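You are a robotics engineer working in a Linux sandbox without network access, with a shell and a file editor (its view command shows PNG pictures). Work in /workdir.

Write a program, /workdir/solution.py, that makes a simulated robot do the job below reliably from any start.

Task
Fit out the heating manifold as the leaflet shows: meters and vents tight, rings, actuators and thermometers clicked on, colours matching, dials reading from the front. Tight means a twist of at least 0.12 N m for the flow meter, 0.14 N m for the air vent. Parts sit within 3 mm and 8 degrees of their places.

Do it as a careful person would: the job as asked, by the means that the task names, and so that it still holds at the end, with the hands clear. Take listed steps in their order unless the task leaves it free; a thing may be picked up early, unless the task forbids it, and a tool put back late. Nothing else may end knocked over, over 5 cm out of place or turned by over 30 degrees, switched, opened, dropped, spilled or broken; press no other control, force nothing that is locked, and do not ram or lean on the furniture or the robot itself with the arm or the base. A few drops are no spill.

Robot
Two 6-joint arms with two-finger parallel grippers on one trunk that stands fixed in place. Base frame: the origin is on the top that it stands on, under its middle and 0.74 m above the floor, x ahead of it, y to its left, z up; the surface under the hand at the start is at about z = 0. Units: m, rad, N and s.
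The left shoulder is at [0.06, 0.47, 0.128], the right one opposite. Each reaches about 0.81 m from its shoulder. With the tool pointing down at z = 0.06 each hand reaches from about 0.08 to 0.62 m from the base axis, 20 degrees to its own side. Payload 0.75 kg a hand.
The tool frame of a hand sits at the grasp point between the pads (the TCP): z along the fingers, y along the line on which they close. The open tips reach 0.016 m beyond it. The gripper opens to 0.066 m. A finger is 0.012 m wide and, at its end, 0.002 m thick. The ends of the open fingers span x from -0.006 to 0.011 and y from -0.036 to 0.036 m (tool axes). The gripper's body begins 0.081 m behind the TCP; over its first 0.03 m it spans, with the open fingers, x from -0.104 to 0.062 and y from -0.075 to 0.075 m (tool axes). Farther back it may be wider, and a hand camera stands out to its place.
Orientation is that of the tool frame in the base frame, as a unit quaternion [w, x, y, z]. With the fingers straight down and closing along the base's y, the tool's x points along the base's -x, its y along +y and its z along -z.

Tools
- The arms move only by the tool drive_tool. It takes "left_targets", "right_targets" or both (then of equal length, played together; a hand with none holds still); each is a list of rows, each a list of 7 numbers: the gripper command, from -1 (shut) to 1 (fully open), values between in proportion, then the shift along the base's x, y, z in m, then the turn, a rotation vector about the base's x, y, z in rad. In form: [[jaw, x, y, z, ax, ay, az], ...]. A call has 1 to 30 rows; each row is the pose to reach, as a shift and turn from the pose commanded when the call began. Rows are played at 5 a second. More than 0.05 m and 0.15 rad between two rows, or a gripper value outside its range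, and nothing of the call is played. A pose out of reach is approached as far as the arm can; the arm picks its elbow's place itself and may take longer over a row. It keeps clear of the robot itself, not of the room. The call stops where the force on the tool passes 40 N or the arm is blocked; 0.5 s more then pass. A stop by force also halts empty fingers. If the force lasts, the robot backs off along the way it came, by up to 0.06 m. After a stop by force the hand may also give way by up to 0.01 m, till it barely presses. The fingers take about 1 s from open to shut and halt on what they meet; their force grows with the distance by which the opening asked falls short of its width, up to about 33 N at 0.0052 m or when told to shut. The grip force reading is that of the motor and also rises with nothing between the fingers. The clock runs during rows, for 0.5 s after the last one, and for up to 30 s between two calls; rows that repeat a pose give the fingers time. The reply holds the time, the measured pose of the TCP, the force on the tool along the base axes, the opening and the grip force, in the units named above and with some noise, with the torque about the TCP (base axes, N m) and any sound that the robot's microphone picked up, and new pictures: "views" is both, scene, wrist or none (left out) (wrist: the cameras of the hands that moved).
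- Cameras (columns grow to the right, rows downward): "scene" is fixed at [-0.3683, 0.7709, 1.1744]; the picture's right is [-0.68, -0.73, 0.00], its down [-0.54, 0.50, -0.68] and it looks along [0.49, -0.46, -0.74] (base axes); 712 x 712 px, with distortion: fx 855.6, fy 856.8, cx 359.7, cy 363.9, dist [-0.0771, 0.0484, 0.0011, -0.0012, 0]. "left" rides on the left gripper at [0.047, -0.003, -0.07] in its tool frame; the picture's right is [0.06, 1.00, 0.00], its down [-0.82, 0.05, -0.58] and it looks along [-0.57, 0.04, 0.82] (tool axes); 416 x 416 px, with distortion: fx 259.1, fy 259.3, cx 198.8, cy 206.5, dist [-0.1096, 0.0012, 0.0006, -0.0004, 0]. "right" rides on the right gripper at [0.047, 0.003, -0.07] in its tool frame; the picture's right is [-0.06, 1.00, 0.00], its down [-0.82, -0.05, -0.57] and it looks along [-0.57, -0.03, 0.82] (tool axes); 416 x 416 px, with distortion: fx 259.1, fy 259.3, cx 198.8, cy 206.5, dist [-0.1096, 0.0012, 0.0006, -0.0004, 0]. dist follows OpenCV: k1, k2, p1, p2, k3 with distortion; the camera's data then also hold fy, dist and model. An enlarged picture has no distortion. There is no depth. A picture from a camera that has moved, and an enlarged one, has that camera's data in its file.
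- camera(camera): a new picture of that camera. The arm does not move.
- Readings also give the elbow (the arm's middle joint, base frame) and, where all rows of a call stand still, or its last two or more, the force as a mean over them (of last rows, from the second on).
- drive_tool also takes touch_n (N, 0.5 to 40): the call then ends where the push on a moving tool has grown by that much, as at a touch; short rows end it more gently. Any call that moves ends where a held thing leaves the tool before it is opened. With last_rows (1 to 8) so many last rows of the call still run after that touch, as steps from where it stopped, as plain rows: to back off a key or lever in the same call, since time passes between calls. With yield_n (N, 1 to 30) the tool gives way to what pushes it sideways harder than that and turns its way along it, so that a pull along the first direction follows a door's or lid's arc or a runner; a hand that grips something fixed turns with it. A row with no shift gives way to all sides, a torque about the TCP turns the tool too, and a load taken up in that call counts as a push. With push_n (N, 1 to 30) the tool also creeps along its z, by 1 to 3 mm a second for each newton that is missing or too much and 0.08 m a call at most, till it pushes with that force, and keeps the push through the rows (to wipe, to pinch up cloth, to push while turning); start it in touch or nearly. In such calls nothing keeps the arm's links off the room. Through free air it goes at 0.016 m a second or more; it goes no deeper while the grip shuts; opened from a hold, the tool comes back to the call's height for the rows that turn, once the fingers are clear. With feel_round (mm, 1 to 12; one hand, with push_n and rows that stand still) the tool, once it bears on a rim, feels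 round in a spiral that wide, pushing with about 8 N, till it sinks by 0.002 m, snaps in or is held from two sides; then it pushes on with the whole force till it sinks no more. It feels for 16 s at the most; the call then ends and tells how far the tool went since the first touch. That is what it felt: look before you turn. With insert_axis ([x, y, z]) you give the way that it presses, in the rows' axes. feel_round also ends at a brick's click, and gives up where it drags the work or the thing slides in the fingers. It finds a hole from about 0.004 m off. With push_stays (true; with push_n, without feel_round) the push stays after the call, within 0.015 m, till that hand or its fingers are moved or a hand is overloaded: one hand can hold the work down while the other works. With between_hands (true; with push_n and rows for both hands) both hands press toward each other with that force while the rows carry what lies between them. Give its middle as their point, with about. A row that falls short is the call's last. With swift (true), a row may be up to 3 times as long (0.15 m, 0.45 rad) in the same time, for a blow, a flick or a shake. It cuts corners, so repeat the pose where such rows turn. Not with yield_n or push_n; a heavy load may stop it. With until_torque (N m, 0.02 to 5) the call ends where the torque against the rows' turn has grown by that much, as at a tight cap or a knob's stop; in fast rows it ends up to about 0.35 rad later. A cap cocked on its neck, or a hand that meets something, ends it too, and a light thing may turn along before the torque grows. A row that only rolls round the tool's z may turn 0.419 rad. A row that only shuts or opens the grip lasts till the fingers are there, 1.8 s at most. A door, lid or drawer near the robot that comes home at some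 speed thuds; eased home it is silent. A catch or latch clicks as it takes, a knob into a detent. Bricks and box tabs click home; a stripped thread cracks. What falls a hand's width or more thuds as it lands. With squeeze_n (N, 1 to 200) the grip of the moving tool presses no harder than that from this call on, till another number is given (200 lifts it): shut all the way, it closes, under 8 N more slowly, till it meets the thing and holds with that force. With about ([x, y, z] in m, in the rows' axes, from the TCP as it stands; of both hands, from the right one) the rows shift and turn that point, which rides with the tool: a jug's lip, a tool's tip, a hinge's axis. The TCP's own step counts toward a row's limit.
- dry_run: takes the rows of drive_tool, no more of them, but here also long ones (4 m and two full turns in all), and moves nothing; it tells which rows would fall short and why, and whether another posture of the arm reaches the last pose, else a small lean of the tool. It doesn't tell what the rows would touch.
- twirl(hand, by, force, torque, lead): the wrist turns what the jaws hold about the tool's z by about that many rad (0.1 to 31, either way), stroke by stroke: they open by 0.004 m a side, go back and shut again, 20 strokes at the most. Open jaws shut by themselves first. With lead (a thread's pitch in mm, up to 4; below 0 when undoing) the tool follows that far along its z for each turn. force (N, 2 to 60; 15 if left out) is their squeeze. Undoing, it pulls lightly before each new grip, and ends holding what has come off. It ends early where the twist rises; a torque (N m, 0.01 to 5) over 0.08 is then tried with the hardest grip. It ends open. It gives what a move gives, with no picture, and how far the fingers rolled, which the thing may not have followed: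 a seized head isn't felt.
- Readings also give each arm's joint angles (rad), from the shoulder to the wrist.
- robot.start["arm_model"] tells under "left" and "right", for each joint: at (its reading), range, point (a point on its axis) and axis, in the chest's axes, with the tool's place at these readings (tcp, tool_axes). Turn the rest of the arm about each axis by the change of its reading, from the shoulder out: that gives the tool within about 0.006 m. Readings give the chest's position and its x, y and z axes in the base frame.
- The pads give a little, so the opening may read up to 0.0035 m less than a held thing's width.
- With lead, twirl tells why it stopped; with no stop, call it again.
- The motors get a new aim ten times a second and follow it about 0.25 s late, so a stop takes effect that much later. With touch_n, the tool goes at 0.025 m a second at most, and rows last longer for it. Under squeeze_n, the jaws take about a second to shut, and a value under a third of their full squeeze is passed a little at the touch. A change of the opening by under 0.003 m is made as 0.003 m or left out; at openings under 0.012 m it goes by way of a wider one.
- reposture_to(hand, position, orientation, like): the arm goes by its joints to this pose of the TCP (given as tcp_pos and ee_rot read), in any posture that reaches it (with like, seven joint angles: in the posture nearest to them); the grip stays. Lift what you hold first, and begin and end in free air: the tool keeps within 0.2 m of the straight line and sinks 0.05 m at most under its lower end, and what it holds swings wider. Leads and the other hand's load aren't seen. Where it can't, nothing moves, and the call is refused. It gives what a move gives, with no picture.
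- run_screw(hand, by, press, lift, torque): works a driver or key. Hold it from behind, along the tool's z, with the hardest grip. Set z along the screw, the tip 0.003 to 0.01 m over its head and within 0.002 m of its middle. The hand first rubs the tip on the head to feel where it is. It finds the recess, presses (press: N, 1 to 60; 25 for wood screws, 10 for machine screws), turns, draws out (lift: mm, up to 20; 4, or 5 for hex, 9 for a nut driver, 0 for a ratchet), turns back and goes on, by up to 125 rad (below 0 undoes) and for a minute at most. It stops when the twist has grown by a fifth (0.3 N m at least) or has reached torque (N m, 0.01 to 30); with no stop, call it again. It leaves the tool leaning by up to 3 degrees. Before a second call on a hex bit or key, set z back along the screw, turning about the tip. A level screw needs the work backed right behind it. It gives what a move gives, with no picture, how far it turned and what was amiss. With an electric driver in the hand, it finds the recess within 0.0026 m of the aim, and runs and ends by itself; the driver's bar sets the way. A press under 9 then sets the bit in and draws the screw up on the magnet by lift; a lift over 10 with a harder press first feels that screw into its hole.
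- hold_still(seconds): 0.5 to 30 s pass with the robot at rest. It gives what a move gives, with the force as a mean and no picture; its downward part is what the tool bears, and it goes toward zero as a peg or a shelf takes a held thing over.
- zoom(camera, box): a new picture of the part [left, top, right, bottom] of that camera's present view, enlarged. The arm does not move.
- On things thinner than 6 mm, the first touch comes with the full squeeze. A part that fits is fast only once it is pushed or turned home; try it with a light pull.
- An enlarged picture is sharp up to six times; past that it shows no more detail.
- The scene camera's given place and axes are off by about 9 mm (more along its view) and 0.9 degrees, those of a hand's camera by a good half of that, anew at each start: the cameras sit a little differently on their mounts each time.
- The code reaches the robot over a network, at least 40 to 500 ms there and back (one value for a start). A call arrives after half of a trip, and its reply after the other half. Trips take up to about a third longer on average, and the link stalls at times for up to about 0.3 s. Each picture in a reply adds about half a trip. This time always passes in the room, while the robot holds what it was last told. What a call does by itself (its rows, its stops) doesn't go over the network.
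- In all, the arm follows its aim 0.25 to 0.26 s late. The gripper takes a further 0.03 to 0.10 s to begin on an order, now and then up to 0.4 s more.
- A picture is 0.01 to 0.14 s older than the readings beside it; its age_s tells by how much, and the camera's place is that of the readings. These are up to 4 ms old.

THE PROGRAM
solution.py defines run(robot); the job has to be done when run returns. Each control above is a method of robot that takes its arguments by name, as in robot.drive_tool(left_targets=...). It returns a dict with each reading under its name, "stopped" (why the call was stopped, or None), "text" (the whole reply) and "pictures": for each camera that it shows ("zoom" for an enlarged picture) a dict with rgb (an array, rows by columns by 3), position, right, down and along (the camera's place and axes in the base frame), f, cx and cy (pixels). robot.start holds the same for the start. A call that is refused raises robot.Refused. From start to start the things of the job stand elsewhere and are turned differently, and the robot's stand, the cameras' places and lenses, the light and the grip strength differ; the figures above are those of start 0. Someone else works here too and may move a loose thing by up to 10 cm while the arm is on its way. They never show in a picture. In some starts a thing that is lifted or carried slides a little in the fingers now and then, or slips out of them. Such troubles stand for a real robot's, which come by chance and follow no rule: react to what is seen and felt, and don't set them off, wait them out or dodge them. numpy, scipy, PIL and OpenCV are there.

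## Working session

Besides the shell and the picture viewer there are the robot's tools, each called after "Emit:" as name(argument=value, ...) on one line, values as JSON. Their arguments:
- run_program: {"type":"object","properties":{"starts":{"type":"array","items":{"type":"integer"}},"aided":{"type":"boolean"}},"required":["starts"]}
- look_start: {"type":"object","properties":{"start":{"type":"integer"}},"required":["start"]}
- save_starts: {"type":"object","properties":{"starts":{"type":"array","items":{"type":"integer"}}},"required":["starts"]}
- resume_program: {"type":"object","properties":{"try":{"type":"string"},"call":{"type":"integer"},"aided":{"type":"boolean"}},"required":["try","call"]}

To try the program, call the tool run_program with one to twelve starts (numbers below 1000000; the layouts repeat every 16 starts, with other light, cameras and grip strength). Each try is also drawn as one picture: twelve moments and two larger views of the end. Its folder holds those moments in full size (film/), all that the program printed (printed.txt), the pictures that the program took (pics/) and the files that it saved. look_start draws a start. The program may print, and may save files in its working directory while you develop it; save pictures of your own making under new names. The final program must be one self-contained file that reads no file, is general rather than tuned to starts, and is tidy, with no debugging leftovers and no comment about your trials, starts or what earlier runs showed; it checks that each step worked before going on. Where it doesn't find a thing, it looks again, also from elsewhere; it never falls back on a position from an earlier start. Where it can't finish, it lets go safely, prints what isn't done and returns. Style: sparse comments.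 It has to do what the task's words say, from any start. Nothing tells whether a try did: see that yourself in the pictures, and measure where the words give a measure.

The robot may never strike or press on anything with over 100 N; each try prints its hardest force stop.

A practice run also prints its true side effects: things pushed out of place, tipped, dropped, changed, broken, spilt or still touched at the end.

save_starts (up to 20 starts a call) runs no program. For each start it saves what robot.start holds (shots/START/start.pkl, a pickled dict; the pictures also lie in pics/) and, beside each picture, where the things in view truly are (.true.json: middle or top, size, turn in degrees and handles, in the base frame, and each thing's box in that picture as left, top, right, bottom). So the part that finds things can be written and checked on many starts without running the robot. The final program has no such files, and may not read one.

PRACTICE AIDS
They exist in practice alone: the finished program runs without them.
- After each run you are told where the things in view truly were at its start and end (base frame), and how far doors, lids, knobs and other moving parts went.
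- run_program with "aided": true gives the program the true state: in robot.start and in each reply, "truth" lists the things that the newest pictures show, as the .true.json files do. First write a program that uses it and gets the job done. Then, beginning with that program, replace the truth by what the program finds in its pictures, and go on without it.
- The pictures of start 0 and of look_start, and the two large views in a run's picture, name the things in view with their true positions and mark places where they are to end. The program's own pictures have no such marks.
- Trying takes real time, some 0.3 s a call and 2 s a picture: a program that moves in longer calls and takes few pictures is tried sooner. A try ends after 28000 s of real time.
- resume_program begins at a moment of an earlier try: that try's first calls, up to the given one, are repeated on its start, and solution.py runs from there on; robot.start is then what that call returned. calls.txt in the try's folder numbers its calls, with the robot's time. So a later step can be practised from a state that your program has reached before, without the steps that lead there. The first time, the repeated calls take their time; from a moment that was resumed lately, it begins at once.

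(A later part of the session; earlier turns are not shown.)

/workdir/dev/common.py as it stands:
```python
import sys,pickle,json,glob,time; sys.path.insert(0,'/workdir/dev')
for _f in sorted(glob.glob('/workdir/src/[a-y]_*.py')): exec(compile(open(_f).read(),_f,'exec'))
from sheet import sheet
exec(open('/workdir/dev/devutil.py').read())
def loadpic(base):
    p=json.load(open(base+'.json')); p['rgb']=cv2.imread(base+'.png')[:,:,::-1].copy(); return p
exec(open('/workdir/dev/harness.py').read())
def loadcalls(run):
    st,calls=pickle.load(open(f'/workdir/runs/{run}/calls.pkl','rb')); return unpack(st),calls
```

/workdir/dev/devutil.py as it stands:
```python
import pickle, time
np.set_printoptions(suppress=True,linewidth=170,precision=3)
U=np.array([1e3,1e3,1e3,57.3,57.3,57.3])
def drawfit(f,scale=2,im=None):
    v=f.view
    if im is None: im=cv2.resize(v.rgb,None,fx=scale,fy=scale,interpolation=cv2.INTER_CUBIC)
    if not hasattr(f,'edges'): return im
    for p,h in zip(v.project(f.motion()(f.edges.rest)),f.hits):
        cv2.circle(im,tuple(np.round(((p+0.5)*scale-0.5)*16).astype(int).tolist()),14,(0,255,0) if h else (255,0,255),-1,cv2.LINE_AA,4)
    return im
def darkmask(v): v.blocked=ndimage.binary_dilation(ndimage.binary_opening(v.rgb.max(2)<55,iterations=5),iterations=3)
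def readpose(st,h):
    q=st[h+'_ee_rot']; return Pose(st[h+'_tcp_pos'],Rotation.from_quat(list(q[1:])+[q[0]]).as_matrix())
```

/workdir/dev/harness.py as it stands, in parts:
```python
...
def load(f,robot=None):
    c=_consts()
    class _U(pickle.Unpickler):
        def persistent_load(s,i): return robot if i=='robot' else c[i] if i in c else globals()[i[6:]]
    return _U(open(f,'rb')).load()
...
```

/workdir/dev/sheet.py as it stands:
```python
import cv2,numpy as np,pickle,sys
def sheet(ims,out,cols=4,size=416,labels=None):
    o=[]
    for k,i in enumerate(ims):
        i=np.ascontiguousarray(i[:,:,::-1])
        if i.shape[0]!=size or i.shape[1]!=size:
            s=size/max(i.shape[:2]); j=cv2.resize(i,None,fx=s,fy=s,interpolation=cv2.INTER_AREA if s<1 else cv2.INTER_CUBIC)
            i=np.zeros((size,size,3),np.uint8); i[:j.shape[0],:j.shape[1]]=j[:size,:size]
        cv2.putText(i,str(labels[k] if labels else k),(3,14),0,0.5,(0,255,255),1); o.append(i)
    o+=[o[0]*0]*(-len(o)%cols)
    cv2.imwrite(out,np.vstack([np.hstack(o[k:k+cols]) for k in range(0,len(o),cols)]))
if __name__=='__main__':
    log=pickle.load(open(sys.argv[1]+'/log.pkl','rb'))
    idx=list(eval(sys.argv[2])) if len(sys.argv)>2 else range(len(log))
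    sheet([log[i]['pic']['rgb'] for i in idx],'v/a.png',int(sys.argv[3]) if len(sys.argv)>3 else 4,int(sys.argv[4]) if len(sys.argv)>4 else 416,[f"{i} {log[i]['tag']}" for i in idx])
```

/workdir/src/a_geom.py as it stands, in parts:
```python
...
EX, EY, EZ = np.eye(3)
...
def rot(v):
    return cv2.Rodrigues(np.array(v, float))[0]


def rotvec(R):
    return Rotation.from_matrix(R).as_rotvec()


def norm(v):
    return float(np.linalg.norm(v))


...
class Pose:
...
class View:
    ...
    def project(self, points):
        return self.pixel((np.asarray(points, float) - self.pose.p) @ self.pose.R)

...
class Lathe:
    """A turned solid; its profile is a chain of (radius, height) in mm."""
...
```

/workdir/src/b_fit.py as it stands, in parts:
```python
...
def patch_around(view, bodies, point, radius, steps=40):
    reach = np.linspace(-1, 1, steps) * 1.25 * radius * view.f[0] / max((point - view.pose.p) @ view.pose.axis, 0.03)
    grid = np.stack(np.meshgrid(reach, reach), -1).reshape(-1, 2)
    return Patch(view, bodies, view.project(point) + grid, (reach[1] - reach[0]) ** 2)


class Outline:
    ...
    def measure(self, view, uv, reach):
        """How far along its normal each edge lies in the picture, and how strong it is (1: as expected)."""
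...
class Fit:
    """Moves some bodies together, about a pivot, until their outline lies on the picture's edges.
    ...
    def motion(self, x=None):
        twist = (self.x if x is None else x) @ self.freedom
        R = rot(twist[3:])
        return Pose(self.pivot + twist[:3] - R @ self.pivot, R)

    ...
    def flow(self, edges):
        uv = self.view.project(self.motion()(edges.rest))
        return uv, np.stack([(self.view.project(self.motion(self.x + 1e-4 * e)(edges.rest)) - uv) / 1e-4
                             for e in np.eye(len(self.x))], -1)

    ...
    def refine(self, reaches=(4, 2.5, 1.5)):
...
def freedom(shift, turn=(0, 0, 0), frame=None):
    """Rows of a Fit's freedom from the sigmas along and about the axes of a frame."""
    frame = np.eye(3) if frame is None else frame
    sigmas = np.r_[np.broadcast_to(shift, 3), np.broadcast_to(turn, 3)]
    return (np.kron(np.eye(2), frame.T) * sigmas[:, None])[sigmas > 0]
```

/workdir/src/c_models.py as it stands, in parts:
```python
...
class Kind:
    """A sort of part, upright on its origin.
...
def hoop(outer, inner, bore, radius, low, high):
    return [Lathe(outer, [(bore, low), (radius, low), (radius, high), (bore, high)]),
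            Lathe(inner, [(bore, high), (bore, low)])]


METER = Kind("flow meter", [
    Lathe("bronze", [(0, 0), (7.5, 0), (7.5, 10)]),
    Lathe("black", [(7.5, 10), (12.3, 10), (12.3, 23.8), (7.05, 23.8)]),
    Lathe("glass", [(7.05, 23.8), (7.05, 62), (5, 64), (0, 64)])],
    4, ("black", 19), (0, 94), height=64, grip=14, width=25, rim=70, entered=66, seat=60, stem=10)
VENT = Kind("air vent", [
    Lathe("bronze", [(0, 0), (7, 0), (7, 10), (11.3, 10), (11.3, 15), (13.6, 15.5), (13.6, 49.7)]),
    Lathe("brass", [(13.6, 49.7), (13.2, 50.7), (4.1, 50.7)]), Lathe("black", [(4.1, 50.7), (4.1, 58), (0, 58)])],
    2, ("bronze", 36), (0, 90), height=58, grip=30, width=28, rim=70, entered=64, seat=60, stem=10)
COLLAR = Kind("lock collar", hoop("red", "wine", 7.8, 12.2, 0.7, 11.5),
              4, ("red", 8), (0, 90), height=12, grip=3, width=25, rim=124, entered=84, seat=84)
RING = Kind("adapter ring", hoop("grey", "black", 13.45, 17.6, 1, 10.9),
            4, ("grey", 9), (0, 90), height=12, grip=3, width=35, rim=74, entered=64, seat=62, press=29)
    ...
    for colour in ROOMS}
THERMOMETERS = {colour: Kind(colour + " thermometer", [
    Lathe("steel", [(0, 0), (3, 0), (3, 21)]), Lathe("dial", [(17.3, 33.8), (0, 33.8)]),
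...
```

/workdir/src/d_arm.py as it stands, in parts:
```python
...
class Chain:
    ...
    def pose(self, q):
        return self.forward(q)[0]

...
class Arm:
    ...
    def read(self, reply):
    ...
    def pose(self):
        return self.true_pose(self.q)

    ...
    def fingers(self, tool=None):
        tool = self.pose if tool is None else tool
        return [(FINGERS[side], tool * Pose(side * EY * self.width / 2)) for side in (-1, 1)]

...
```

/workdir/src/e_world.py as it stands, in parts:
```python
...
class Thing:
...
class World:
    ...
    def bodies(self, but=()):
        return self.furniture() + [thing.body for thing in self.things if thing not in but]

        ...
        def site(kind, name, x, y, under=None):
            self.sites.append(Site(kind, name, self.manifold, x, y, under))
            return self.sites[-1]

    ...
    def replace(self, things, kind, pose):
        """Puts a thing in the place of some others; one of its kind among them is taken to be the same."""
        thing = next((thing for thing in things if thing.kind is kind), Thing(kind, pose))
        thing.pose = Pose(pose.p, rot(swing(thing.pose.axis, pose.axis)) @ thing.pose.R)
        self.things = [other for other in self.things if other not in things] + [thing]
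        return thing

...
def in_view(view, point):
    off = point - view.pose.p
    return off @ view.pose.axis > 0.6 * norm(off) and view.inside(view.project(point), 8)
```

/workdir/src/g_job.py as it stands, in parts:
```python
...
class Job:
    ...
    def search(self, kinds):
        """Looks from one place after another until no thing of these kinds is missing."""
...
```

View /workdir/v/a.png

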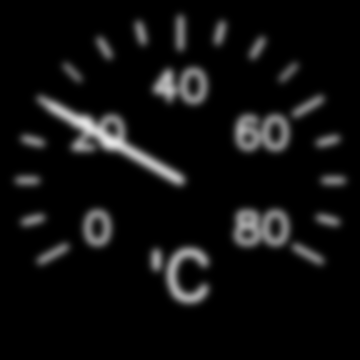

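```bash
cd /workdir; export OMP_NUM_THREADS=1 OPENBLAS_NUM_THREADS=1; cat > dev/r1.py <<'EOF'
exec(open('/workdir/dev/common.py').read())
for run in ('025_start0','025_start11'):
    st,calls=loadcalls(run)
    for n,name,kw,r in calls:
        if isinstance(r,tuple):
            print(run,n,r)
            rows=np.array(list(kw.values())[0])[:,1:]; rows=np.r_[np.zeros((1,6)),rows]
            print(' shift',np.round(np.linalg.norm(np.diff(rows[:,:3],axis=0),axis=1),3))
            print(' dvec',np.round(np.linalg.norm(np.diff(rows[:,3:],axis=0),axis=1),3))
            print(' true',np.round([norm(rotvec(rot(b[3:])@rot(a[3:]).T)) for a,b in zip(rows,rows[1:])],3))
EOF
python dev/r1.py; for s in 0 11 3 6; do echo == $s; grep -E "=====|twists|site " runs/025_start$s/log.txt | sed -n '1,/lock collar/p' | awk '/=====/{printf "\n%s %s %s %s: ",$4,$5,$6,$7} /site/{printf "%s ",$5} /twists/{n=NF; last=""; for(i=(n-7>4?n-7:4);i<=n-2;i++) last=last" "$i; L=last; printf "[%d|%s] ", n-5, $(n-3)" "$(n-2)}'; echo; done
```

```text
025_start0 791 ('refused', 'row 1 steps farther than a row can; nothing moved')
 shift [0.414 0.413 0.01  0.01  0.04  0.04  0.04  0.04  0.04  0.032 0.016 0.008 0.004]
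 dvec [3.112 3.171 0.071 0.071 0.061 0.061 0.061 0.062 0.064 0.053 0.027 0.014 0.007]
 true [3.112 3.112 0.071 0.071 0.061 0.061 0.061 0.062 0.064 0.053 0.027 0.014 0.007]
025_start11 109 ('refused', 'row 2 steps farther than a row can; nothing moved')
 shift [0.001 0.062 0.062 0.062 0.062 0.062 0.062 0.062 0.062]
 dvec [0.004 0.312 0.312 0.312 0.312 0.312 0.312 0.312 0.312]
 true [0.004 0.312 0.312 0.312 0.312 0.312 0.312 0.312 0.312]
== 0

flow meter for purple: 65.5 64.2 [13|11 11] 63.9 [13|9 9] 62.4 [13|8 7] 60.9 [8|16 43] 60.0 
flow meter for orange: 66.1 65.7 [13|16 14] 64.5 [13|14 14] 63.1 [13|12 12] 61.2 [9|(30) (36)] 60.8 
flow meter for green: 66.2 66.1 [13|14 12] 64.3 [13|13 13] 62.8 [13|11 13] 61.0 [8|31 (54)] 59.9 
flow meter for yellow: 65.4 66.1 [17|14 12] 64.4 [13|11 6] 62.8 [13|16 9] 61.1 [9|(31) (54)] 59.6 
air vent on the: 66.6 65.2 [13|10 10] 65.2 [13|12 7] 64.1 [13|8 11] 62.6 [7|8 32] 61.1 
air vent on the: 66.0 66.7 [13|10 11] 65.2 [13|8 8] 63.6 [13|13 11] 63.6 62.8 [9|(29) (33)] 61.8 
lock collar for purple: 
== 11

flow meter for purple: 65.7 65.1 [13|10 9] 64.4 [13|6 7] 62.5 [13|11 12] 61.1 [10|(28) (39)] 60.4 
flow meter for orange: 65.6 64.4 [13|11 8] 63.9 [13|6 10] 62.3 [13|9 9] 61.0 [9|(28) (31)] 60.7 
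flow meter for green: 63.9 65.9 [13|3 7] 64.9 [13|12 6] 63.7 [13|7 12] 62.0 [10|(28) (49)] 60.2 
flow meter for yellow: 65.1 65.1 [13|11 11] 64.4 [13|10 10] 62.8 [13|12 7] 61.4 [7|13 32] 60.6 
air vent on the: 65.5 64.8 [13|7 7] 63.9 [13|7 8] 62.8 [13|7 10] 61.5 [7|15 34] 61.3 
air vent on the: 65.9 66.0 [13|6 5] 64.7 [13|7 5] 63.5 [13|7 8] 62.1 [10|(29) (50)] 61.2 
lock collar for purple: 
== 3

flow meter for purple: 64.5 65.7 [13|10 13] 64.2 [13|11 10] 62.6 [13|14 9] 61.5 [10|(32) (51)] 60.4 
flow meter for orange: 65.4 65.5 [13|16 11] 64.0 [13|11 11] 62.6 [13|10 12] 61.2 [9|(27) (35)] 60.2 
flow meter for green: 64.8 65.4 [13|10 7] 64.2 [13|9 9] 62.6 [13|8 11] 60.9 [9|(25) (36)] 59.1 
flow meter for yellow: 64.0 65.8 [13|16 11] 64.4 [13|7 7] 63.0 [13|12 12] 61.4 [8|26 (37)] 59.9 
air vent on the: 66.7 65.4 [13|10 18] 64.7 [15|8 8] 63.4 [13|8 16] 62.3 [7|12 38] 60.5 
air vent on the: 66.9 66.3 [13|16 9] 64.8 [13|10 12] 63.7 [13|9 8] 62.1 [9|(30) (41)] 61.2 
lock collar for purple: 
== 6

flow meter for purple: 64.9 65.6 [13|7 6] 64.4 [13|10 4] 63.2 [13|8 8] 61.9 [7|12 31] 60.1 
flow meter for orange: 65.4 64.8 [13|12 13] 64.7 [13|7 10] 63.0 [13|12 16] 61.8 [10|27 (43)] 60.1 
flow meter for green: 65.8 65.1 [16|8 9] 64.3 [17|(14) (10)] 63.5 [14|12 10] 62.0 [8|30 (59)] 60.3 
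flow meter for yellow: 65.8 65.1 [13|14 10] 64.2 [13|11 9] 62.5 [13|8 5] 61.2 [8|25 (37)] 60.3 
air vent on the: 64.8 65.7 [13|10 10] 64.1 [13|13 11] 62.6 [13|12 13] 61.7 [7|9 33] 61.0 
air vent on the: 65.6 66.3 [15|(10) 12] 65.1 [13|9 11] 63.9 [13|9 13] 62.4 [9|(25) (33)] 61.8 
lock collar for purple: 
```

```bash
cd /workdir; export OMP_NUM_THREADS=1 OPENBLAS_NUM_THREADS=1; cat > dev/h3.py <<'EOF'
"""h3.py kindword n : overlays of held and site fits of a kind"""
exec(open('/workdir/dev/common.py').read())
import os
def cases(word,runs='025_*'):
    cache=f'/tmp/cases_{word}_{runs[:3]}.txt'
    if not os.path.exists(cache):
        out=[]
        for log in sorted(glob.glob(f'/workdir/runs/{runs}/log.txt')):
            cur=''
            for l in open(log):
                if '=====' in l: cur=l
                if word in cur and ('   hold' in l or '   site' in l):
                    f=f"{log[:-8]}/v/{l[1:].split()[0]}{'h' if '   hold' in l else 's'}.pkl"
                    if os.path.exists(f): out.append(f)
        open(cache,'w').write('\n'.join(out))
    return open(cache).read().split()
def setup(f):
    d=load(f)
    if f.endswith('h.pkl'):
        w,view,arm=d; t=arm.held; P=arm.pose*arm.hold
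        return view,t,P,w.bodies([t])+arm.fingers(),freedom([0.0015,0.0015,0.0002],0,P.R)
    w,view,hand,k=d; s=w.sites[k]; t=s.thing
    return view,t,Pose([*s.pose.p[:2],t.pose.p[2]],t.pose.R),w.bodies([t])+hand,freedom([0.0004,0.0004,0.003],[0.01,0.01,0])
def fitit(c,S=None):
    view,t,P,others,play=c
    return Fit(view,[(S or t.kind.solids,P)]+others,[0],P.p,play,2.5).refine()
def draw(c,f,s=3,half=230):
    view=c[0]; im=cv2.resize(view.rgb,None,fx=s,fy=s,interpolation=cv2.INTER_CUBIC)
    uv=view.project(f.motion()(f.edges.rest))
    for p,h in zip(uv,f.hits): cv2.circle(im,tuple(np.round(((p+0.5)*s-0.5)*16).astype(int).tolist()),16,(0,255,0) if h else (255,0,255),-1,cv2.LINE_AA,4)
    m=((uv.max(0)+uv.min(0))/2*s).astype(int); x0,y0=np.clip(m-half,0,416*s-2*half)
    return im[y0:y0+2*half,x0:x0+2*half]
if __name__=='__main__':
    F=cases(sys.argv[1]); H=[f for f in F if f.endswith('h.pkl')]; S=[f for f in F if f.endswith('s.pkl')]
    pick=[H[i] for i in np.linspace(0,len(H)-1,3).astype(int)]+[S[i] for i in np.linspace(0,len(S)-1,3).astype(int)]
    ims=[];names=[]
    for f in pick:
        c=setup(f); ft=fitit(c); ims.append(draw(c,ft,3,280)); names.append(f'{f.split("start")[1]} {ft.count}/{ft.share:.2f}')
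    sheet(ims,'/workdir/v/a.png',3,500,names)
EOF
python dev/h3.py vent
```

```text
(no output)
```

View /workdir/v/a.png

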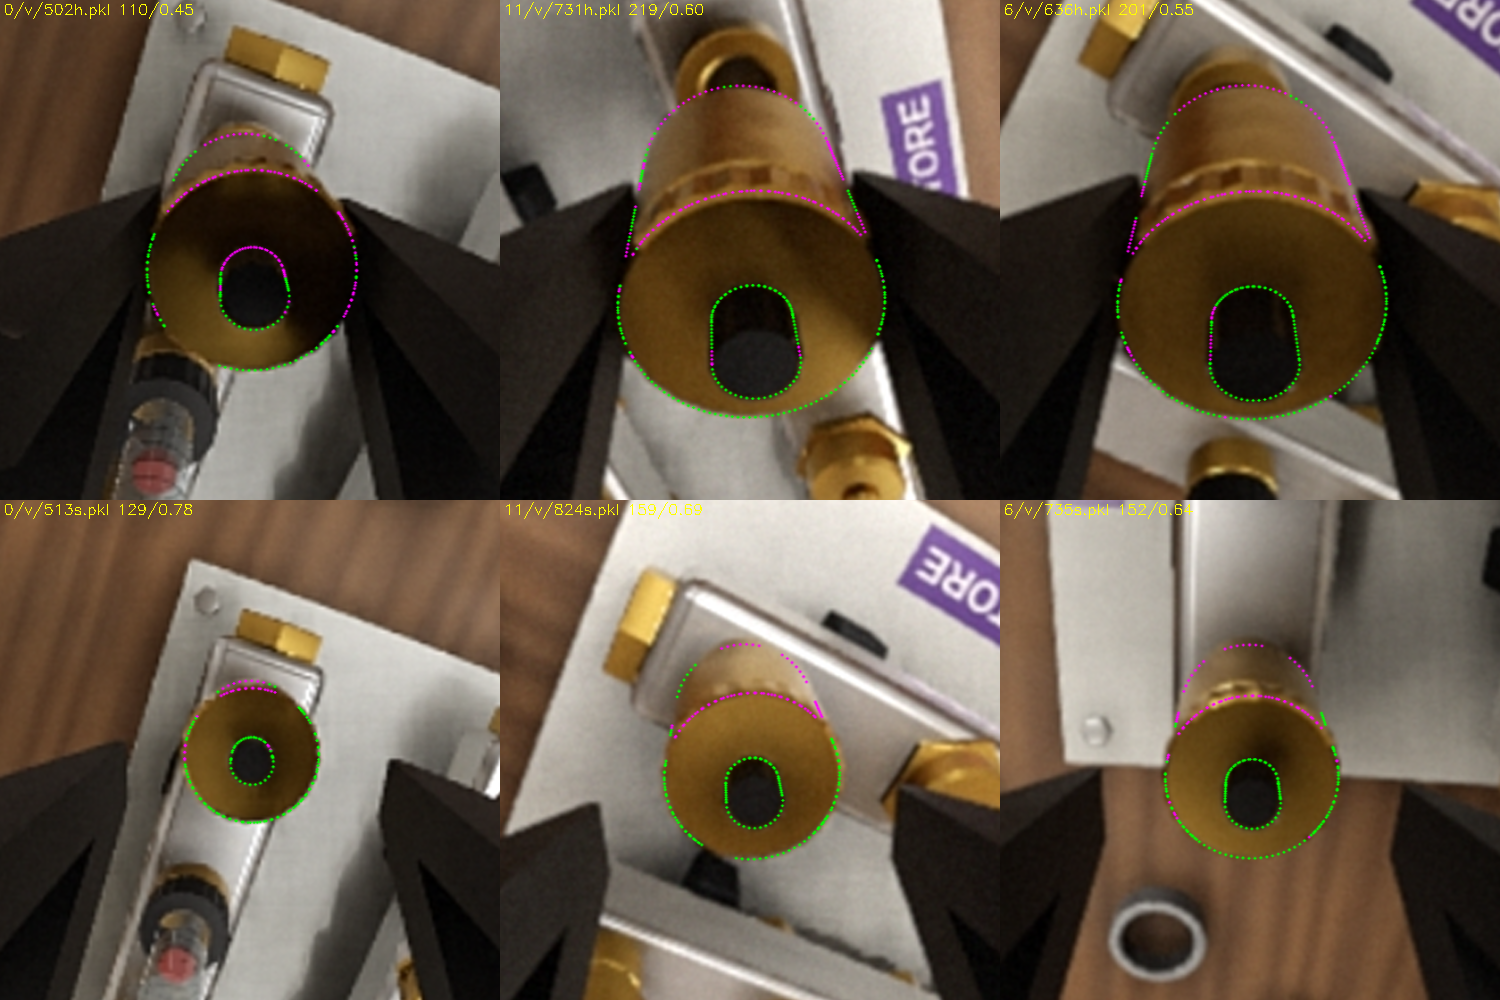

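```bash
cd /workdir; export OMP_NUM_THREADS=1 OPENBLAS_NUM_THREADS=1; python - <<'EOF'
exec(open('/workdir/dev/common.py').read())
for run,n in (('025_start0',791),('025_start11',109),('025_start11',133)):
    st,calls=loadcalls(run)
    for k,name,kw,r in calls:
        if n-3<=k<=n and not isinstance(r,tuple): print(run,k,name,[r.get(a+'_joint angles') for a in('left','right')])
EOF
awk '/^\[10[6-9][0-9] /||/^\[11[0-1][0-9] /' runs/025_start0/log.txt | grep -v -E "bear|settle" | head -50
cat > dev/h4.py <<'EOF'
exec(open('/workdir/dev/h3.py').read().split("if __name__")[0])
def tune(word,make,p0,n=16,steps=(0.4,0.2,0.1),only=''):
    F=[f for f in cases(word) if f.endswith(only+'.pkl')]; H=[f for f in F if f.endswith('h.pkl')]; S=[f for f in F if f.endswith('s.pkl')]
    pick=[L[i] for L in (H,S) if L for i in sorted(set(np.linspace(0,len(L)-1,n//2).astype(int)))]
    C=[setup(f) for f in pick]
    def score(p):
        S=make(**p); out=[];z=[]
        for c in C:
            f=fitit(c,S)
            if not f.count: out.append(0); continue
            uv,_=f.flow(f.edges); off,st=f.edges.measure(c[0],uv,2)
            out.append(np.mean(np.exp(-(off/0.7)**2/2)*(st>0.22))); z.append((f.motion()*c[2]).p[2]-c[2].p[2])
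        return np.mean(out),np.round(np.array(z)*1000,1)
    p=dict(p0); best,z=score(p); print(p,best,z)
    for st in steps:
        for k in p:
            for sg in (1,-1):
                moved=False
                for _ in range(5):
                    q={**p,k:round(p[k]+sg*st,2)}; s,zz=score(q)
                    if s>best+0.001: p,best,z,moved=q,s,zz,True
                    else: break
                if moved: break
        print(p,round(best,3),z,flush=True)
    return p
if sys.argv[1]=='vent':
    def vent(r=13.6,rb=13.6,lo=15.5,top=50.7,c=4.1,ct=58):
        return [Lathe("bronze",[(0,0),(7,0),(7,10),(11.3,10),(11.3,lo-.5),(rb,lo),(rb,44),(r,44),(r,top-1),(r-0.6,top),(c,top)]),Lathe("black",[(c,top),(c,ct),(0,ct)])]
    tune('vent',vent,dict(r=13.6,rb=13.6,lo=15.5,top=50.7,c=4.1))
if sys.argv[1]=='collar':
    tune('collar',lambda b,r,lo,hi: hoop("red","wine",b,r,lo,hi),dict(b=7.8,r=12.2,lo=0.7,hi=11.5))
if sys.argv[1]=='ring':
    tune('ring',lambda b,r,lo,hi: hoop("grey","black",b,r,lo,hi),dict(b=13.45,r=17.6,lo=1,hi=10.9))
EOF
(python dev/h4.py vent > /tmp/vent.txt &  python dev/h4.py collar > /tmp/collar.txt;  python dev/h4.py ring > /tmp/ring.txt; wait); cat /tmp/vent.txt /tmp/collar.txt /tmp/ring.txt
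```

```text
025_start0 788 camera [None, None]
025_start0 789 camera [None, None]
025_start0 790 drive_tool [[2.993, -0.567, 0.0, 2.253, -0.037, 1.358, -0.194], [-0.859, -0.298, 0.0, 1.822, 0.03, 1.627, -0.054]]
025_start11 106 drive_tool [[-0.864, -0.295, 0.0, 1.815, 0.049, 1.637, -0.009], [-3.054, -0.302, 0.0, 2.086, -0.072, 1.438, -0.323]]
025_start11 107 camera [None, None]
025_start11 108 camera [None, None]
025_start11 130 camera [None, None]
025_start11 131 drive_tool [[-0.864, -0.293, 0.0, 1.799, 0.049, 1.642, -0.017], [1.543, -0.522, 0.0, 2.255, -0.255, 1.438, -1.468]]
025_start11 132 camera [None, None]
025_start11 133 camera [None, None]
[1060 1817s]    site True 61.8 46/0.82 TRUE[-8.4  2.7 -0.8] tilt 0 z 0.068
[1060 1817s] -- fasten
[1060 1817s] done adapter ring for green
[1060 1817s] ===== adapter ring for orange real 1743
[1060 1817s] -- fetch
[1060 1817s] choose adapter ring@[ 263.9 -271.1   -0.9] tilt 0 R [ 265.7 -269.3   18.6] yaw 45 tilt 0 q [0.84 0.04 2.29 0.01 0.81 0.  ]
[1062 1824s]    sight False 80/0.64 cam change [ 0.2 -0.1 -0.2  0.   0.   0. ] local [0. 0. 0.]
[1065 1830s]    shut 33.8
[1066 1831s] -- deliver
[1069 1835s]    hold ['244/0.79', '243/0.82'] change [ 0.8  0.3 -0.3  0.  -0.  -0. ] slant -0.0 w 33.8 TRUE[-7.9  2.5 -0.9] tilt 0 z 0.093
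[1069 1835s]    insert [287.9  20.8  62. ] R [290.5  22.9  80.3] yaw 45 tilt 0 q [1.17 0.77 0.87 0.02 1.5  0.33]
[1079 1852s] HEARD snap
[1083 1857s]    site True 60.4 48/0.80 TRUE[-7.6  1.8  0.5] tilt 0 z 0.068
[1083 1857s] -- fasten
[1083 1857s] done adapter ring for orange
[1083 1857s] ===== adapter ring for purple real 1782
[1083 1857s] -- fetch
[1083 1857s] choose adapter ring@[ 192.  -261.7    0.5] tilt 0 R [ 193.2 -259.6   20. ] yaw 60 tilt 0 q [ 1.07 -0.06  2.42  0.01  0.79 -0.02]
[1085 1862s]    lost adapter ring@[ 192.  -261.7    0.5] tilt 0 view 1085
[1085 1862s] PRINT Trying again after: the adapter ring is not where it was seen
[1085 1862s] MISHAP w 58.7 R [ 191.9 -259.3   48.6] yaw 60 tilt 0 q [ 1.08 -0.14  2.38  0.01  0.91 -0.03]
[1088 1868s] -- fetch
[1088 1868s] PRINT Trying again after: no adapter ring can be taken
[1088 1868s] MISHAP w 58.7 R [ 191.3 -259.9   97.2] yaw 60 tilt 0 q [ 1.08 -0.24  2.29  0.01  1.09 -0.02]
[1091 1872s] -- fetch
[1091 1872s] search [('adapter ring', 1)]
[1095 1880s]    sight False 0/0.00 cam change [ 0.3 -0.   0.1  0.   0.   0. ] local [0. 0. 0.]
[1099 1891s]    found adapter ring@[ 160.  -178.7   -0.9] tilt 0 view 1099 range 0.45
[1099 1891s] searched, missing []
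[1099 1891s] choose adapter ring@[ 160.  -178.7   -0.9] tilt 0 R [ 158.7 -176.5   18.6] yaw 120 tilt 0 q [ 1.3   0.12  2.19  0.01  0.84 -0.85]
[1105 1907s]    sight False 9/0.90 cam change [0. 0. 0. 0. 0. 0.] local [0. 0. 0.]
[1108 1913s]    shut 33.5
[1109 1914s] -- deliver
[1112 1918s]    hold ['244/0.81', '238/0.83'] change [ 0.4  0.4 -0.2 -0.  -0.   0. ] slant 0.1 w 33.5 TRUE[-6.8  2.7 -1.6] tilt 0 z 0.097
[1112 1918s]    insert [287.3 -34.2  62. ] R [288.2 -32.2  80.4] yaw 75 tilt 0 q [ 1.13  0.56  1.26  0.01  1.34 -0.23]
{'r': 13.6, 'rb': 13.6, 'lo': 15.5, 'top': 50.7, 'c': 4.1} 0.6435653791984131 [ 0.   0.   0.1 -0.2 -0.1  0.3  0.1 -0.1  1.3  1.8  0.7 -0.3 -0.8 -1.6 -0.9 -0.1]
{'r': 13.6, 'rb': 13.6, 'lo': 15.9, 'top': 50.7, 'c': 4.1} 0.645 [ 0.   0.   0.2 -0.1 -0.1  0.3  0.1 -0.1  1.3  1.8  0.7 -0.2 -0.8 -1.5 -0.9 -0.1]
{'r': 13.8, 'rb': 13.6, 'lo': 15.9, 'top': 50.5, 'c': 4.1} 0.655 [ 0.1 -0.   0.2 -0.2 -0.2  0.3  0.  -0.1  0.4  1.4  0.2 -0.3 -1.  -1.8 -1.1 -0.6]
{'r': 13.8, 'rb': 13.6, 'lo': 15.9, 'top': 50.5, 'c': 4.1} 0.655 [ 0.1 -0.   0.2 -0.2 -0.2  0.3  0.  -0.1  0.4  1.4  0.2 -0.3 -1.  -1.8 -1.1 -0.6]
{'b': 7.8, 'r': 12.2, 'lo': 0.7, 'hi': 11.5} 0.6952124908469334 [ 0.2  0.1  0.2  0.3  0.2  0.2  0.2  0.1 -0.5  0.7 -0.2  0.1  0.2  0.7 -0.5 -1. ]
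{'b': 7.8, 'r': 12.2, 'lo': 0.7, 'hi': 11.5} 0.695 [ 0.2  0.1  0.2  0.3  0.2  0.2  0.2  0.1 -0.5  0.7 -0.2  0.1  0.2  0.7 -0.5 -1. ]
{'b': 7.8, 'r': 12.4, 'lo': 0.9, 'hi': 11.5} 0.706 [-0.  -0.1  0.1 -0.   0.1  0.1 -0.2 -0.1 -0.9 -0.3 -1.2 -0.9 -0.5 -0.4 -1.  -2.2]
{'b': 7.8, 'r': 12.4, 'lo': 1.0, 'hi': 11.5} 0.707 [-0.  -0.1  0.1 -0.1  0.1  0.  -0.2 -0.1 -0.8 -0.3 -1.2 -0.9 -0.5 -0.4 -1.  -2.2]
{'b': 13.45, 'r': 17.6, 'lo': 1, 'hi': 10.9} 0.7278364389199236 [ 0.   0.3  0.3  0.   0.2  0.2  0.3  0.5  0.6 -1.3  1.3  0.5  2.8  3.5  2.3  0.6]
{'b': 13.85, 'r': 17.6, 'lo': 0.6, 'hi': 10.5} 0.748 [-0.4 -0.3 -0.5 -0.5 -0.2 -0.4 -0.2  0.2  0.9  1.2  0.1  1.9  1.   1.3  0.4  0.3]
{'b': 13.65, 'r': 17.6, 'lo': 0.6, 'hi': 10.7} 0.761 [-0.2  0.  -0.1 -0.3 -0.  -0.2  0.   0.3  1.1 -0.4  1.3  0.8  1.7  2.3  1.3  1. ]
{'b': 13.75, 'r': 17.6, 'lo': 0.7, 'hi': 10.7} 0.763 [-0.4 -0.2 -0.3 -0.5 -0.2 -0.3 -0.2  0.1  1.  -0.   0.5  2.2  1.3  1.7  0.8  0.6]
```

```bash
cd /workdir; export OMP_NUM_THREADS=1 OPENBLAS_NUM_THREADS=1; cat > dev/h5.py <<'EOF'
exec(open('/workdir/dev/h3.py').read().split("if __name__")[0])
def finals(word):
    out=[]
    for log in sorted(glob.glob('/workdir/runs/025_*/log.txt')):
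        last=None
        for l in open(log):
            if '   site' in l: last=l[1:].split()[0]
            if '] done' in l and word in l: out.append(f'{log[:-8]}/v/{last}s.pkl')
    return [setup(f) for f in out]
def ev(C,S):
    r=[]
    for c in C:
        f=Fit(c[0],[(S,c[2])]+c[3],[0],c[2].p,c[4],2.5).search((4,),300).refine()
        r.append(((f.motion()*c[2]).p[2]*1000-c[1].kind.seat*1000,f.share,f.count))
    r=np.array(r); print(np.round(r[:,0],1),'mean %.2f sd %.2f share %.2f min %.2f count %d'%(r[:,0].mean(),r[:,0].std(),r[:,1].mean(),r[:,1].min(),r[:,2].min()))
def vent(r=13.8,lo=15.9,top=50.5,c=4.1):
    return [Lathe("bronze",[(0,0),(7,0),(7,10),(11.3,10),(11.3,lo-.5),(13.6,lo),(r,top-1),(r-0.6,top),(c,top)]),Lathe("black",[(c,top),(c,58),(0,58)])]
C=finals('vent')
for kw in ({},dict(r=13.7),dict(r=13.9),dict(r=14,top=50)): print(kw,end=' '); ev(C,vent(**kw))
C=finals('collar')
for a in ((7.8,12.2,.7,11.5),(7.8,12.3,.8,11.5),(7.8,12.4,1,11.5)): print(a,end=' '); ev(C,hoop('red','wine',*a))
C=finals('ring')
for a in ((13.45,17.6,1,10.9),(13.7,17.6,.7,10.7),(13.7,17.7,.7,11.2)): print(a,end=' '); ev(C,hoop('grey','black',*a))
C=finals('actuator'); 
for c in C: ev([c],c[1].kind.solids)
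EOF
python dev/h5.py; python dev/h3.py ring
```

```text
{} [0.2 0.6 0.5 0.4 0.5 0.4 0.8 1.7] mean 0.65 sd 0.43 share 0.75 min 0.65 count 113
{'r': 13.7} [0.8 1.1 0.9 0.9 0.8 0.8 1.1 1.9] mean 1.02 sd 0.36 share 0.76 min 0.65 count 112
{'r': 13.9} [ 0.   0.1  0.1 -0.   0.3  0.1  0.6  1.3] mean 0.32 sd 0.42 share 0.76 min 0.68 count 112
{'r': 14, 'top': 50} [ 0.1  0.1 -0.1 -0.1 -0.   0.1  1.1  1.4] mean 0.31 sd 0.54 share 0.75 min 0.68 count 109
(7.8, 12.2, 0.7, 11.5) [-0.9 -0.1  0.4 -0.4 -0.8  0.3 -0.  -0.2  0.1 -1.2 -0.8 -0.3 -0.7 -0.4 -0.7 -0.6] mean -0.40 sd 0.44 share 0.87 min 0.77 count 61
(7.8, 12.3, 0.8, 11.5) [-1.  -0.4 -0.1 -1.  -1.3 -0.1 -0.5 -0.8 -0.3 -1.6 -1.6 -0.6 -0.6 -1.1 -0.9 -1.3] mean -0.83 sd 0.47 share 0.88 min 0.75 count 63
(7.8, 12.4, 1, 11.5) [-1.1 -0.8 -0.6 -1.5 -1.8 -0.5 -1.  -1.3 -0.4 -2.2 -1.9 -1.  -1.  -1.8 -1.  -1.5] mean -1.22 sd 0.51 share 0.85 min 0.74 count 60
(13.45, 17.6, 1, 10.9) [-1.2 -0.2 -1.6 -1.4  0.3  2.3 -0.3  3.2 -1.9  2.7  3.8  3.3  2.5  2.5  0.9  0.3] mean 0.95 sd 1.88 share 0.81 min 0.52 count 28
(13.7, 17.6, 0.7, 10.7) [ 1.6  0.5 -0.5  3.1  1.6  1.2  1.9  2.  -1.1  1.6  2.3  2.2  1.2  1.2  1.5  0.5] mean 1.30 sd 1.01 share 0.90 min 0.70 count 42
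(13.7, 17.7, 0.7, 11.2) [ 1.3  0.   1.   2.6  1.2  0.8 -0.   1.5  1.4  1.1  1.8  1.7  0.7  0.7  1.   0.6] mean 1.08 sd 0.64 share 0.91 min 0.79 count 44
[0.2] mean 0.19 sd 0.00 share 1.00 min 1.00 count 213
[0.] mean 0.04 sd 0.00 share 0.93 min 0.93 count 221
[0.3] mean 0.31 sd 0.00 share 1.00 min 1.00 count 208
[-0.] mean -0.03 sd 0.00 share 0.98 min 0.98 count 206
[0.1] mean 0.08 sd 0.00 share 0.87 min 0.87 count 211
[0.4] mean 0.44 sd 0.00 share 0.99 min 0.99 count 238
[0.4] mean 0.38 sd 0.00 share 0.99 min 0.99 count 244
[0.2] mean 0.21 sd 0.00 share 0.97 min 0.97 count 243
[0.3] mean 0.30 sd 0.00 share 0.99 min 0.99 count 199
[0.1] mean 0.12 sd 0.00 share 0.98 min 0.98 count 234
[0.3] mean 0.26 sd 0.00 share 1.00 min 1.00 count 247
[0.2] mean 0.24 sd 0.00 share 0.97 min 0.97 count 242
[0.4] mean 0.44 sd 0.00 share 1.00 min 1.00 count 226
[0.3] mean 0.27 sd 0.00 share 0.98 min 0.98 count 233
[0.5] mean 0.51 sd 0.00 share 0.98 min 0.98 count 239
[0.3] mean 0.26 sd 0.00 share 1.00 min 1.00 count 245
```

View /workdir/v/a.png

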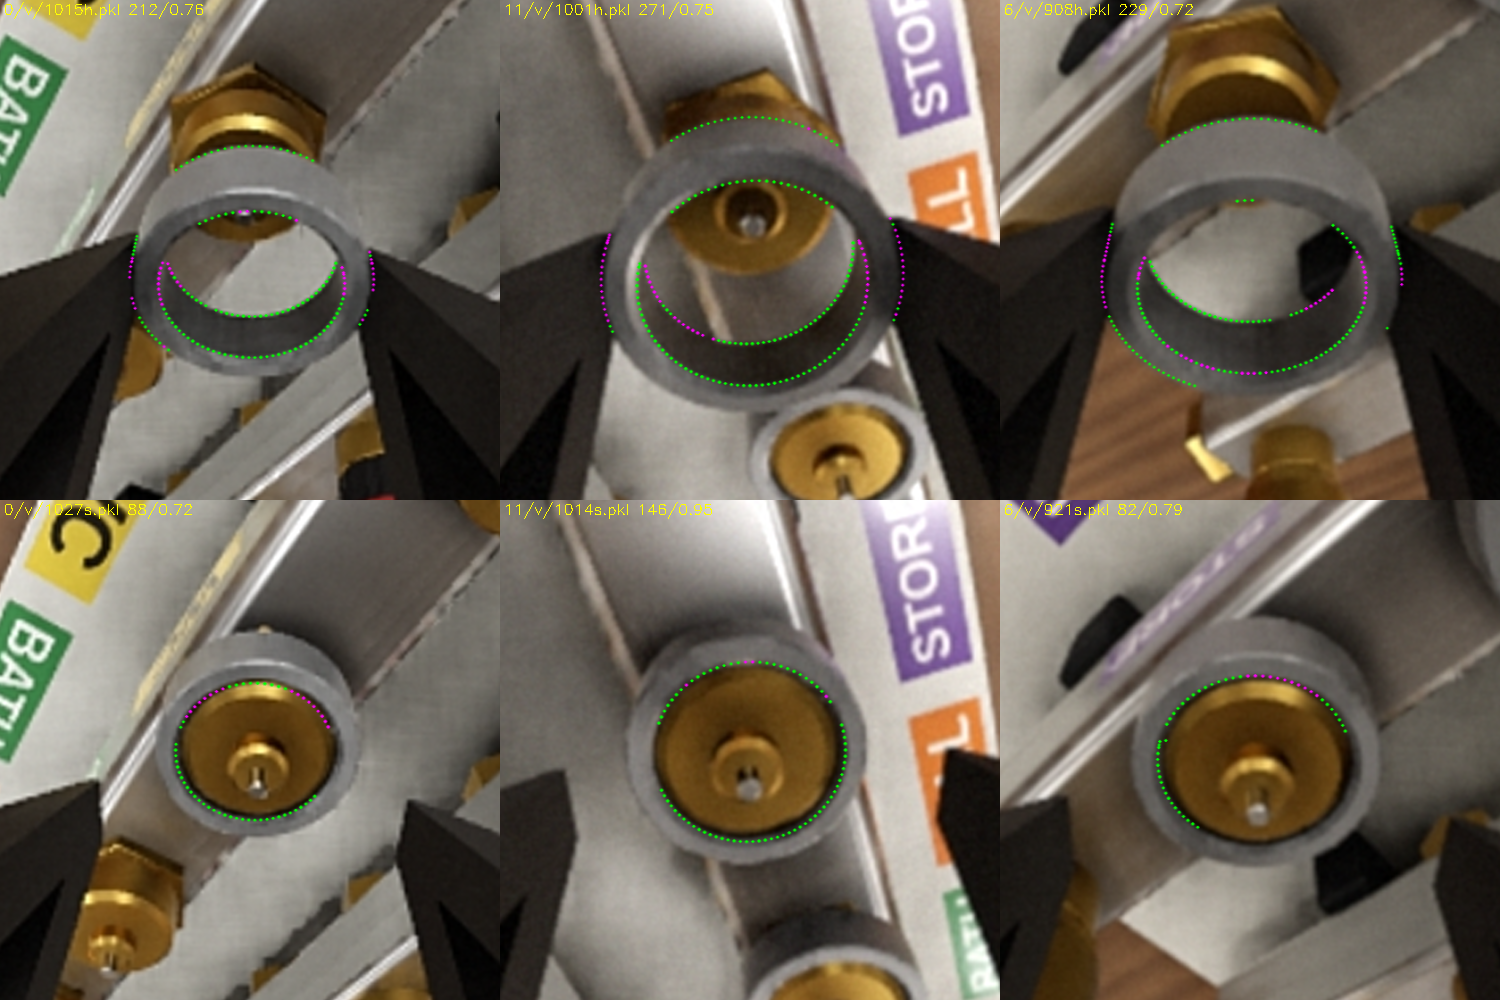

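```bash
cd /workdir; export OMP_NUM_THREADS=1 OPENBLAS_NUM_THREADS=1; python - <<'EOF'
import re
p='/workdir/src/c_models.py'; s=open(p).read()
a=s.index('VENT = Kind('); b=s.index('    2, ("bronze", 36)')
s=s[:a]+'''VENT = Kind("air vent", [
    Lathe("bronze", [(0, 0), (7, 0), (7, 10), (11.3, 10), (11.3, 15.4), (13.6, 15.9), (13.9, 49.5), (13.3, 50.5),
                     (4.1, 50.5)]),
    Lathe("black", [(4.1, 50.5), (4.1, 58), (0, 58)])],
'''+s[b:]
s=s.replace('hoop("grey", "black", 13.45, 17.6, 1, 10.9)','hoop("grey", "black", 13.7, 17.6, 0.7, 11)')
open(p,'w').write(s)
EOF
cat > dev/h6.py <<'EOF'
exec(open('/workdir/dev/h3.py').read().split("if __name__")[0])
def test(w,view,hand,site,thing):
    kind=site.kind; others=w.bodies([thing])+hand
    pose=Pose([*site.pose.p[:2],thing.pose.p[2]],thing.pose.R)
    fit=Fit(view,[(kind.solids,pose)]+others,[0],pose.p,freedom([0.0004,0.0004,0.003],[0.01,0.01,0]),2.5)
    pose=fit.search((4,),300).refine().motion()*pose
    _,gain,sight=patch_around(view,others,thing.middle,kind.radius).gain((kind.solids,pose))
    return fit.count,fit.share,gain,sight
for word in ('meter','vent','collar','ring','actuator','thermometer'):
    F=[f for f in cases(word) if f.endswith('s.pkl')]; P=[];A=[]
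    for f in F[::max(len(F)//24,1)]:
        w,view,hand,k=load(f); site=w.sites[k]
        if word not in site.kind.name or (word=='meter' and site.kind is not METER): continue
        P.append(test(w,view,hand,site,site.thing))
        for o in w.sites:
            if o.thing is None and o.kind.name.split()[-1]==site.kind.name.split()[-1] and in_view(view,o.pose.p+0.02*EZ) and norm(o.pose.p-view.pose.p)<0.2:
                A.append(test(w,view,hand,o,Thing(o.kind,o.pose)))
    P=np.array(P);A=np.array(A).reshape(-1,4); A=A[A[:,3]>0.5]
    print(word,len(P),'present min',P.min(0).round(2),'median',np.median(P,0).round(2))
    if len(A): print('    ',len(A),'absent max',A.max(0).round(2),'median',np.median(A,0).round(2), 'passing',A[(A[:,0]>=15)&(A[:,1]>.5)].round(2).tolist())
EOF
python dev/h6.py
```

```text
meter 24 present min [94.    0.75  0.52  1.  ] median [160.5    0.87   1.21   1.  ]
     17 absent max [68.    0.53 -0.65  1.  ] median [29.    0.23 -1.31  0.8 ] passing [[51.0, 0.53, -0.65, 1.0]]
vent 25 present min [87.    0.65  0.28  1.  ] median [134.     0.74   0.92   1.  ]
     6 absent max [10.    0.12 -1.89  0.93] median [ 2.    0.02 -2.58  0.77] passing []
collar 16 present min [61.    0.77  2.8   0.62] median [86.    0.89  2.87  0.66]
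     6 absent max [ 6.    0.12 -2.83  0.68] median [ 2.5   0.04 -2.92  0.58] passing []
ring 16 present min [42.    0.76  0.78  0.8 ] median [133.     0.93   1.54   0.85]
     4 absent max [40.    0.61 -0.56  0.79] median [28.    0.41 -1.56  0.59] passing [[40.0, 0.61, -0.97, 0.52], [27.0, 0.52, -0.56, 0.58]]
actuator 16 present min [200.     0.87   2.33   1.  ] median [233.     0.99   2.53   1.  ]
     12 absent max [22.    0.12 -1.83  0.93] median [12.    0.07 -2.46  0.85] passing []
thermometer 8 present min [296.     0.95   0.74   1.  ] median [332.5    0.98   1.86   1.  ]
     3 absent max [ 7.    0.04 -2.01  0.76] median [ 5.    0.03 -2.17  0.71] passing []
```

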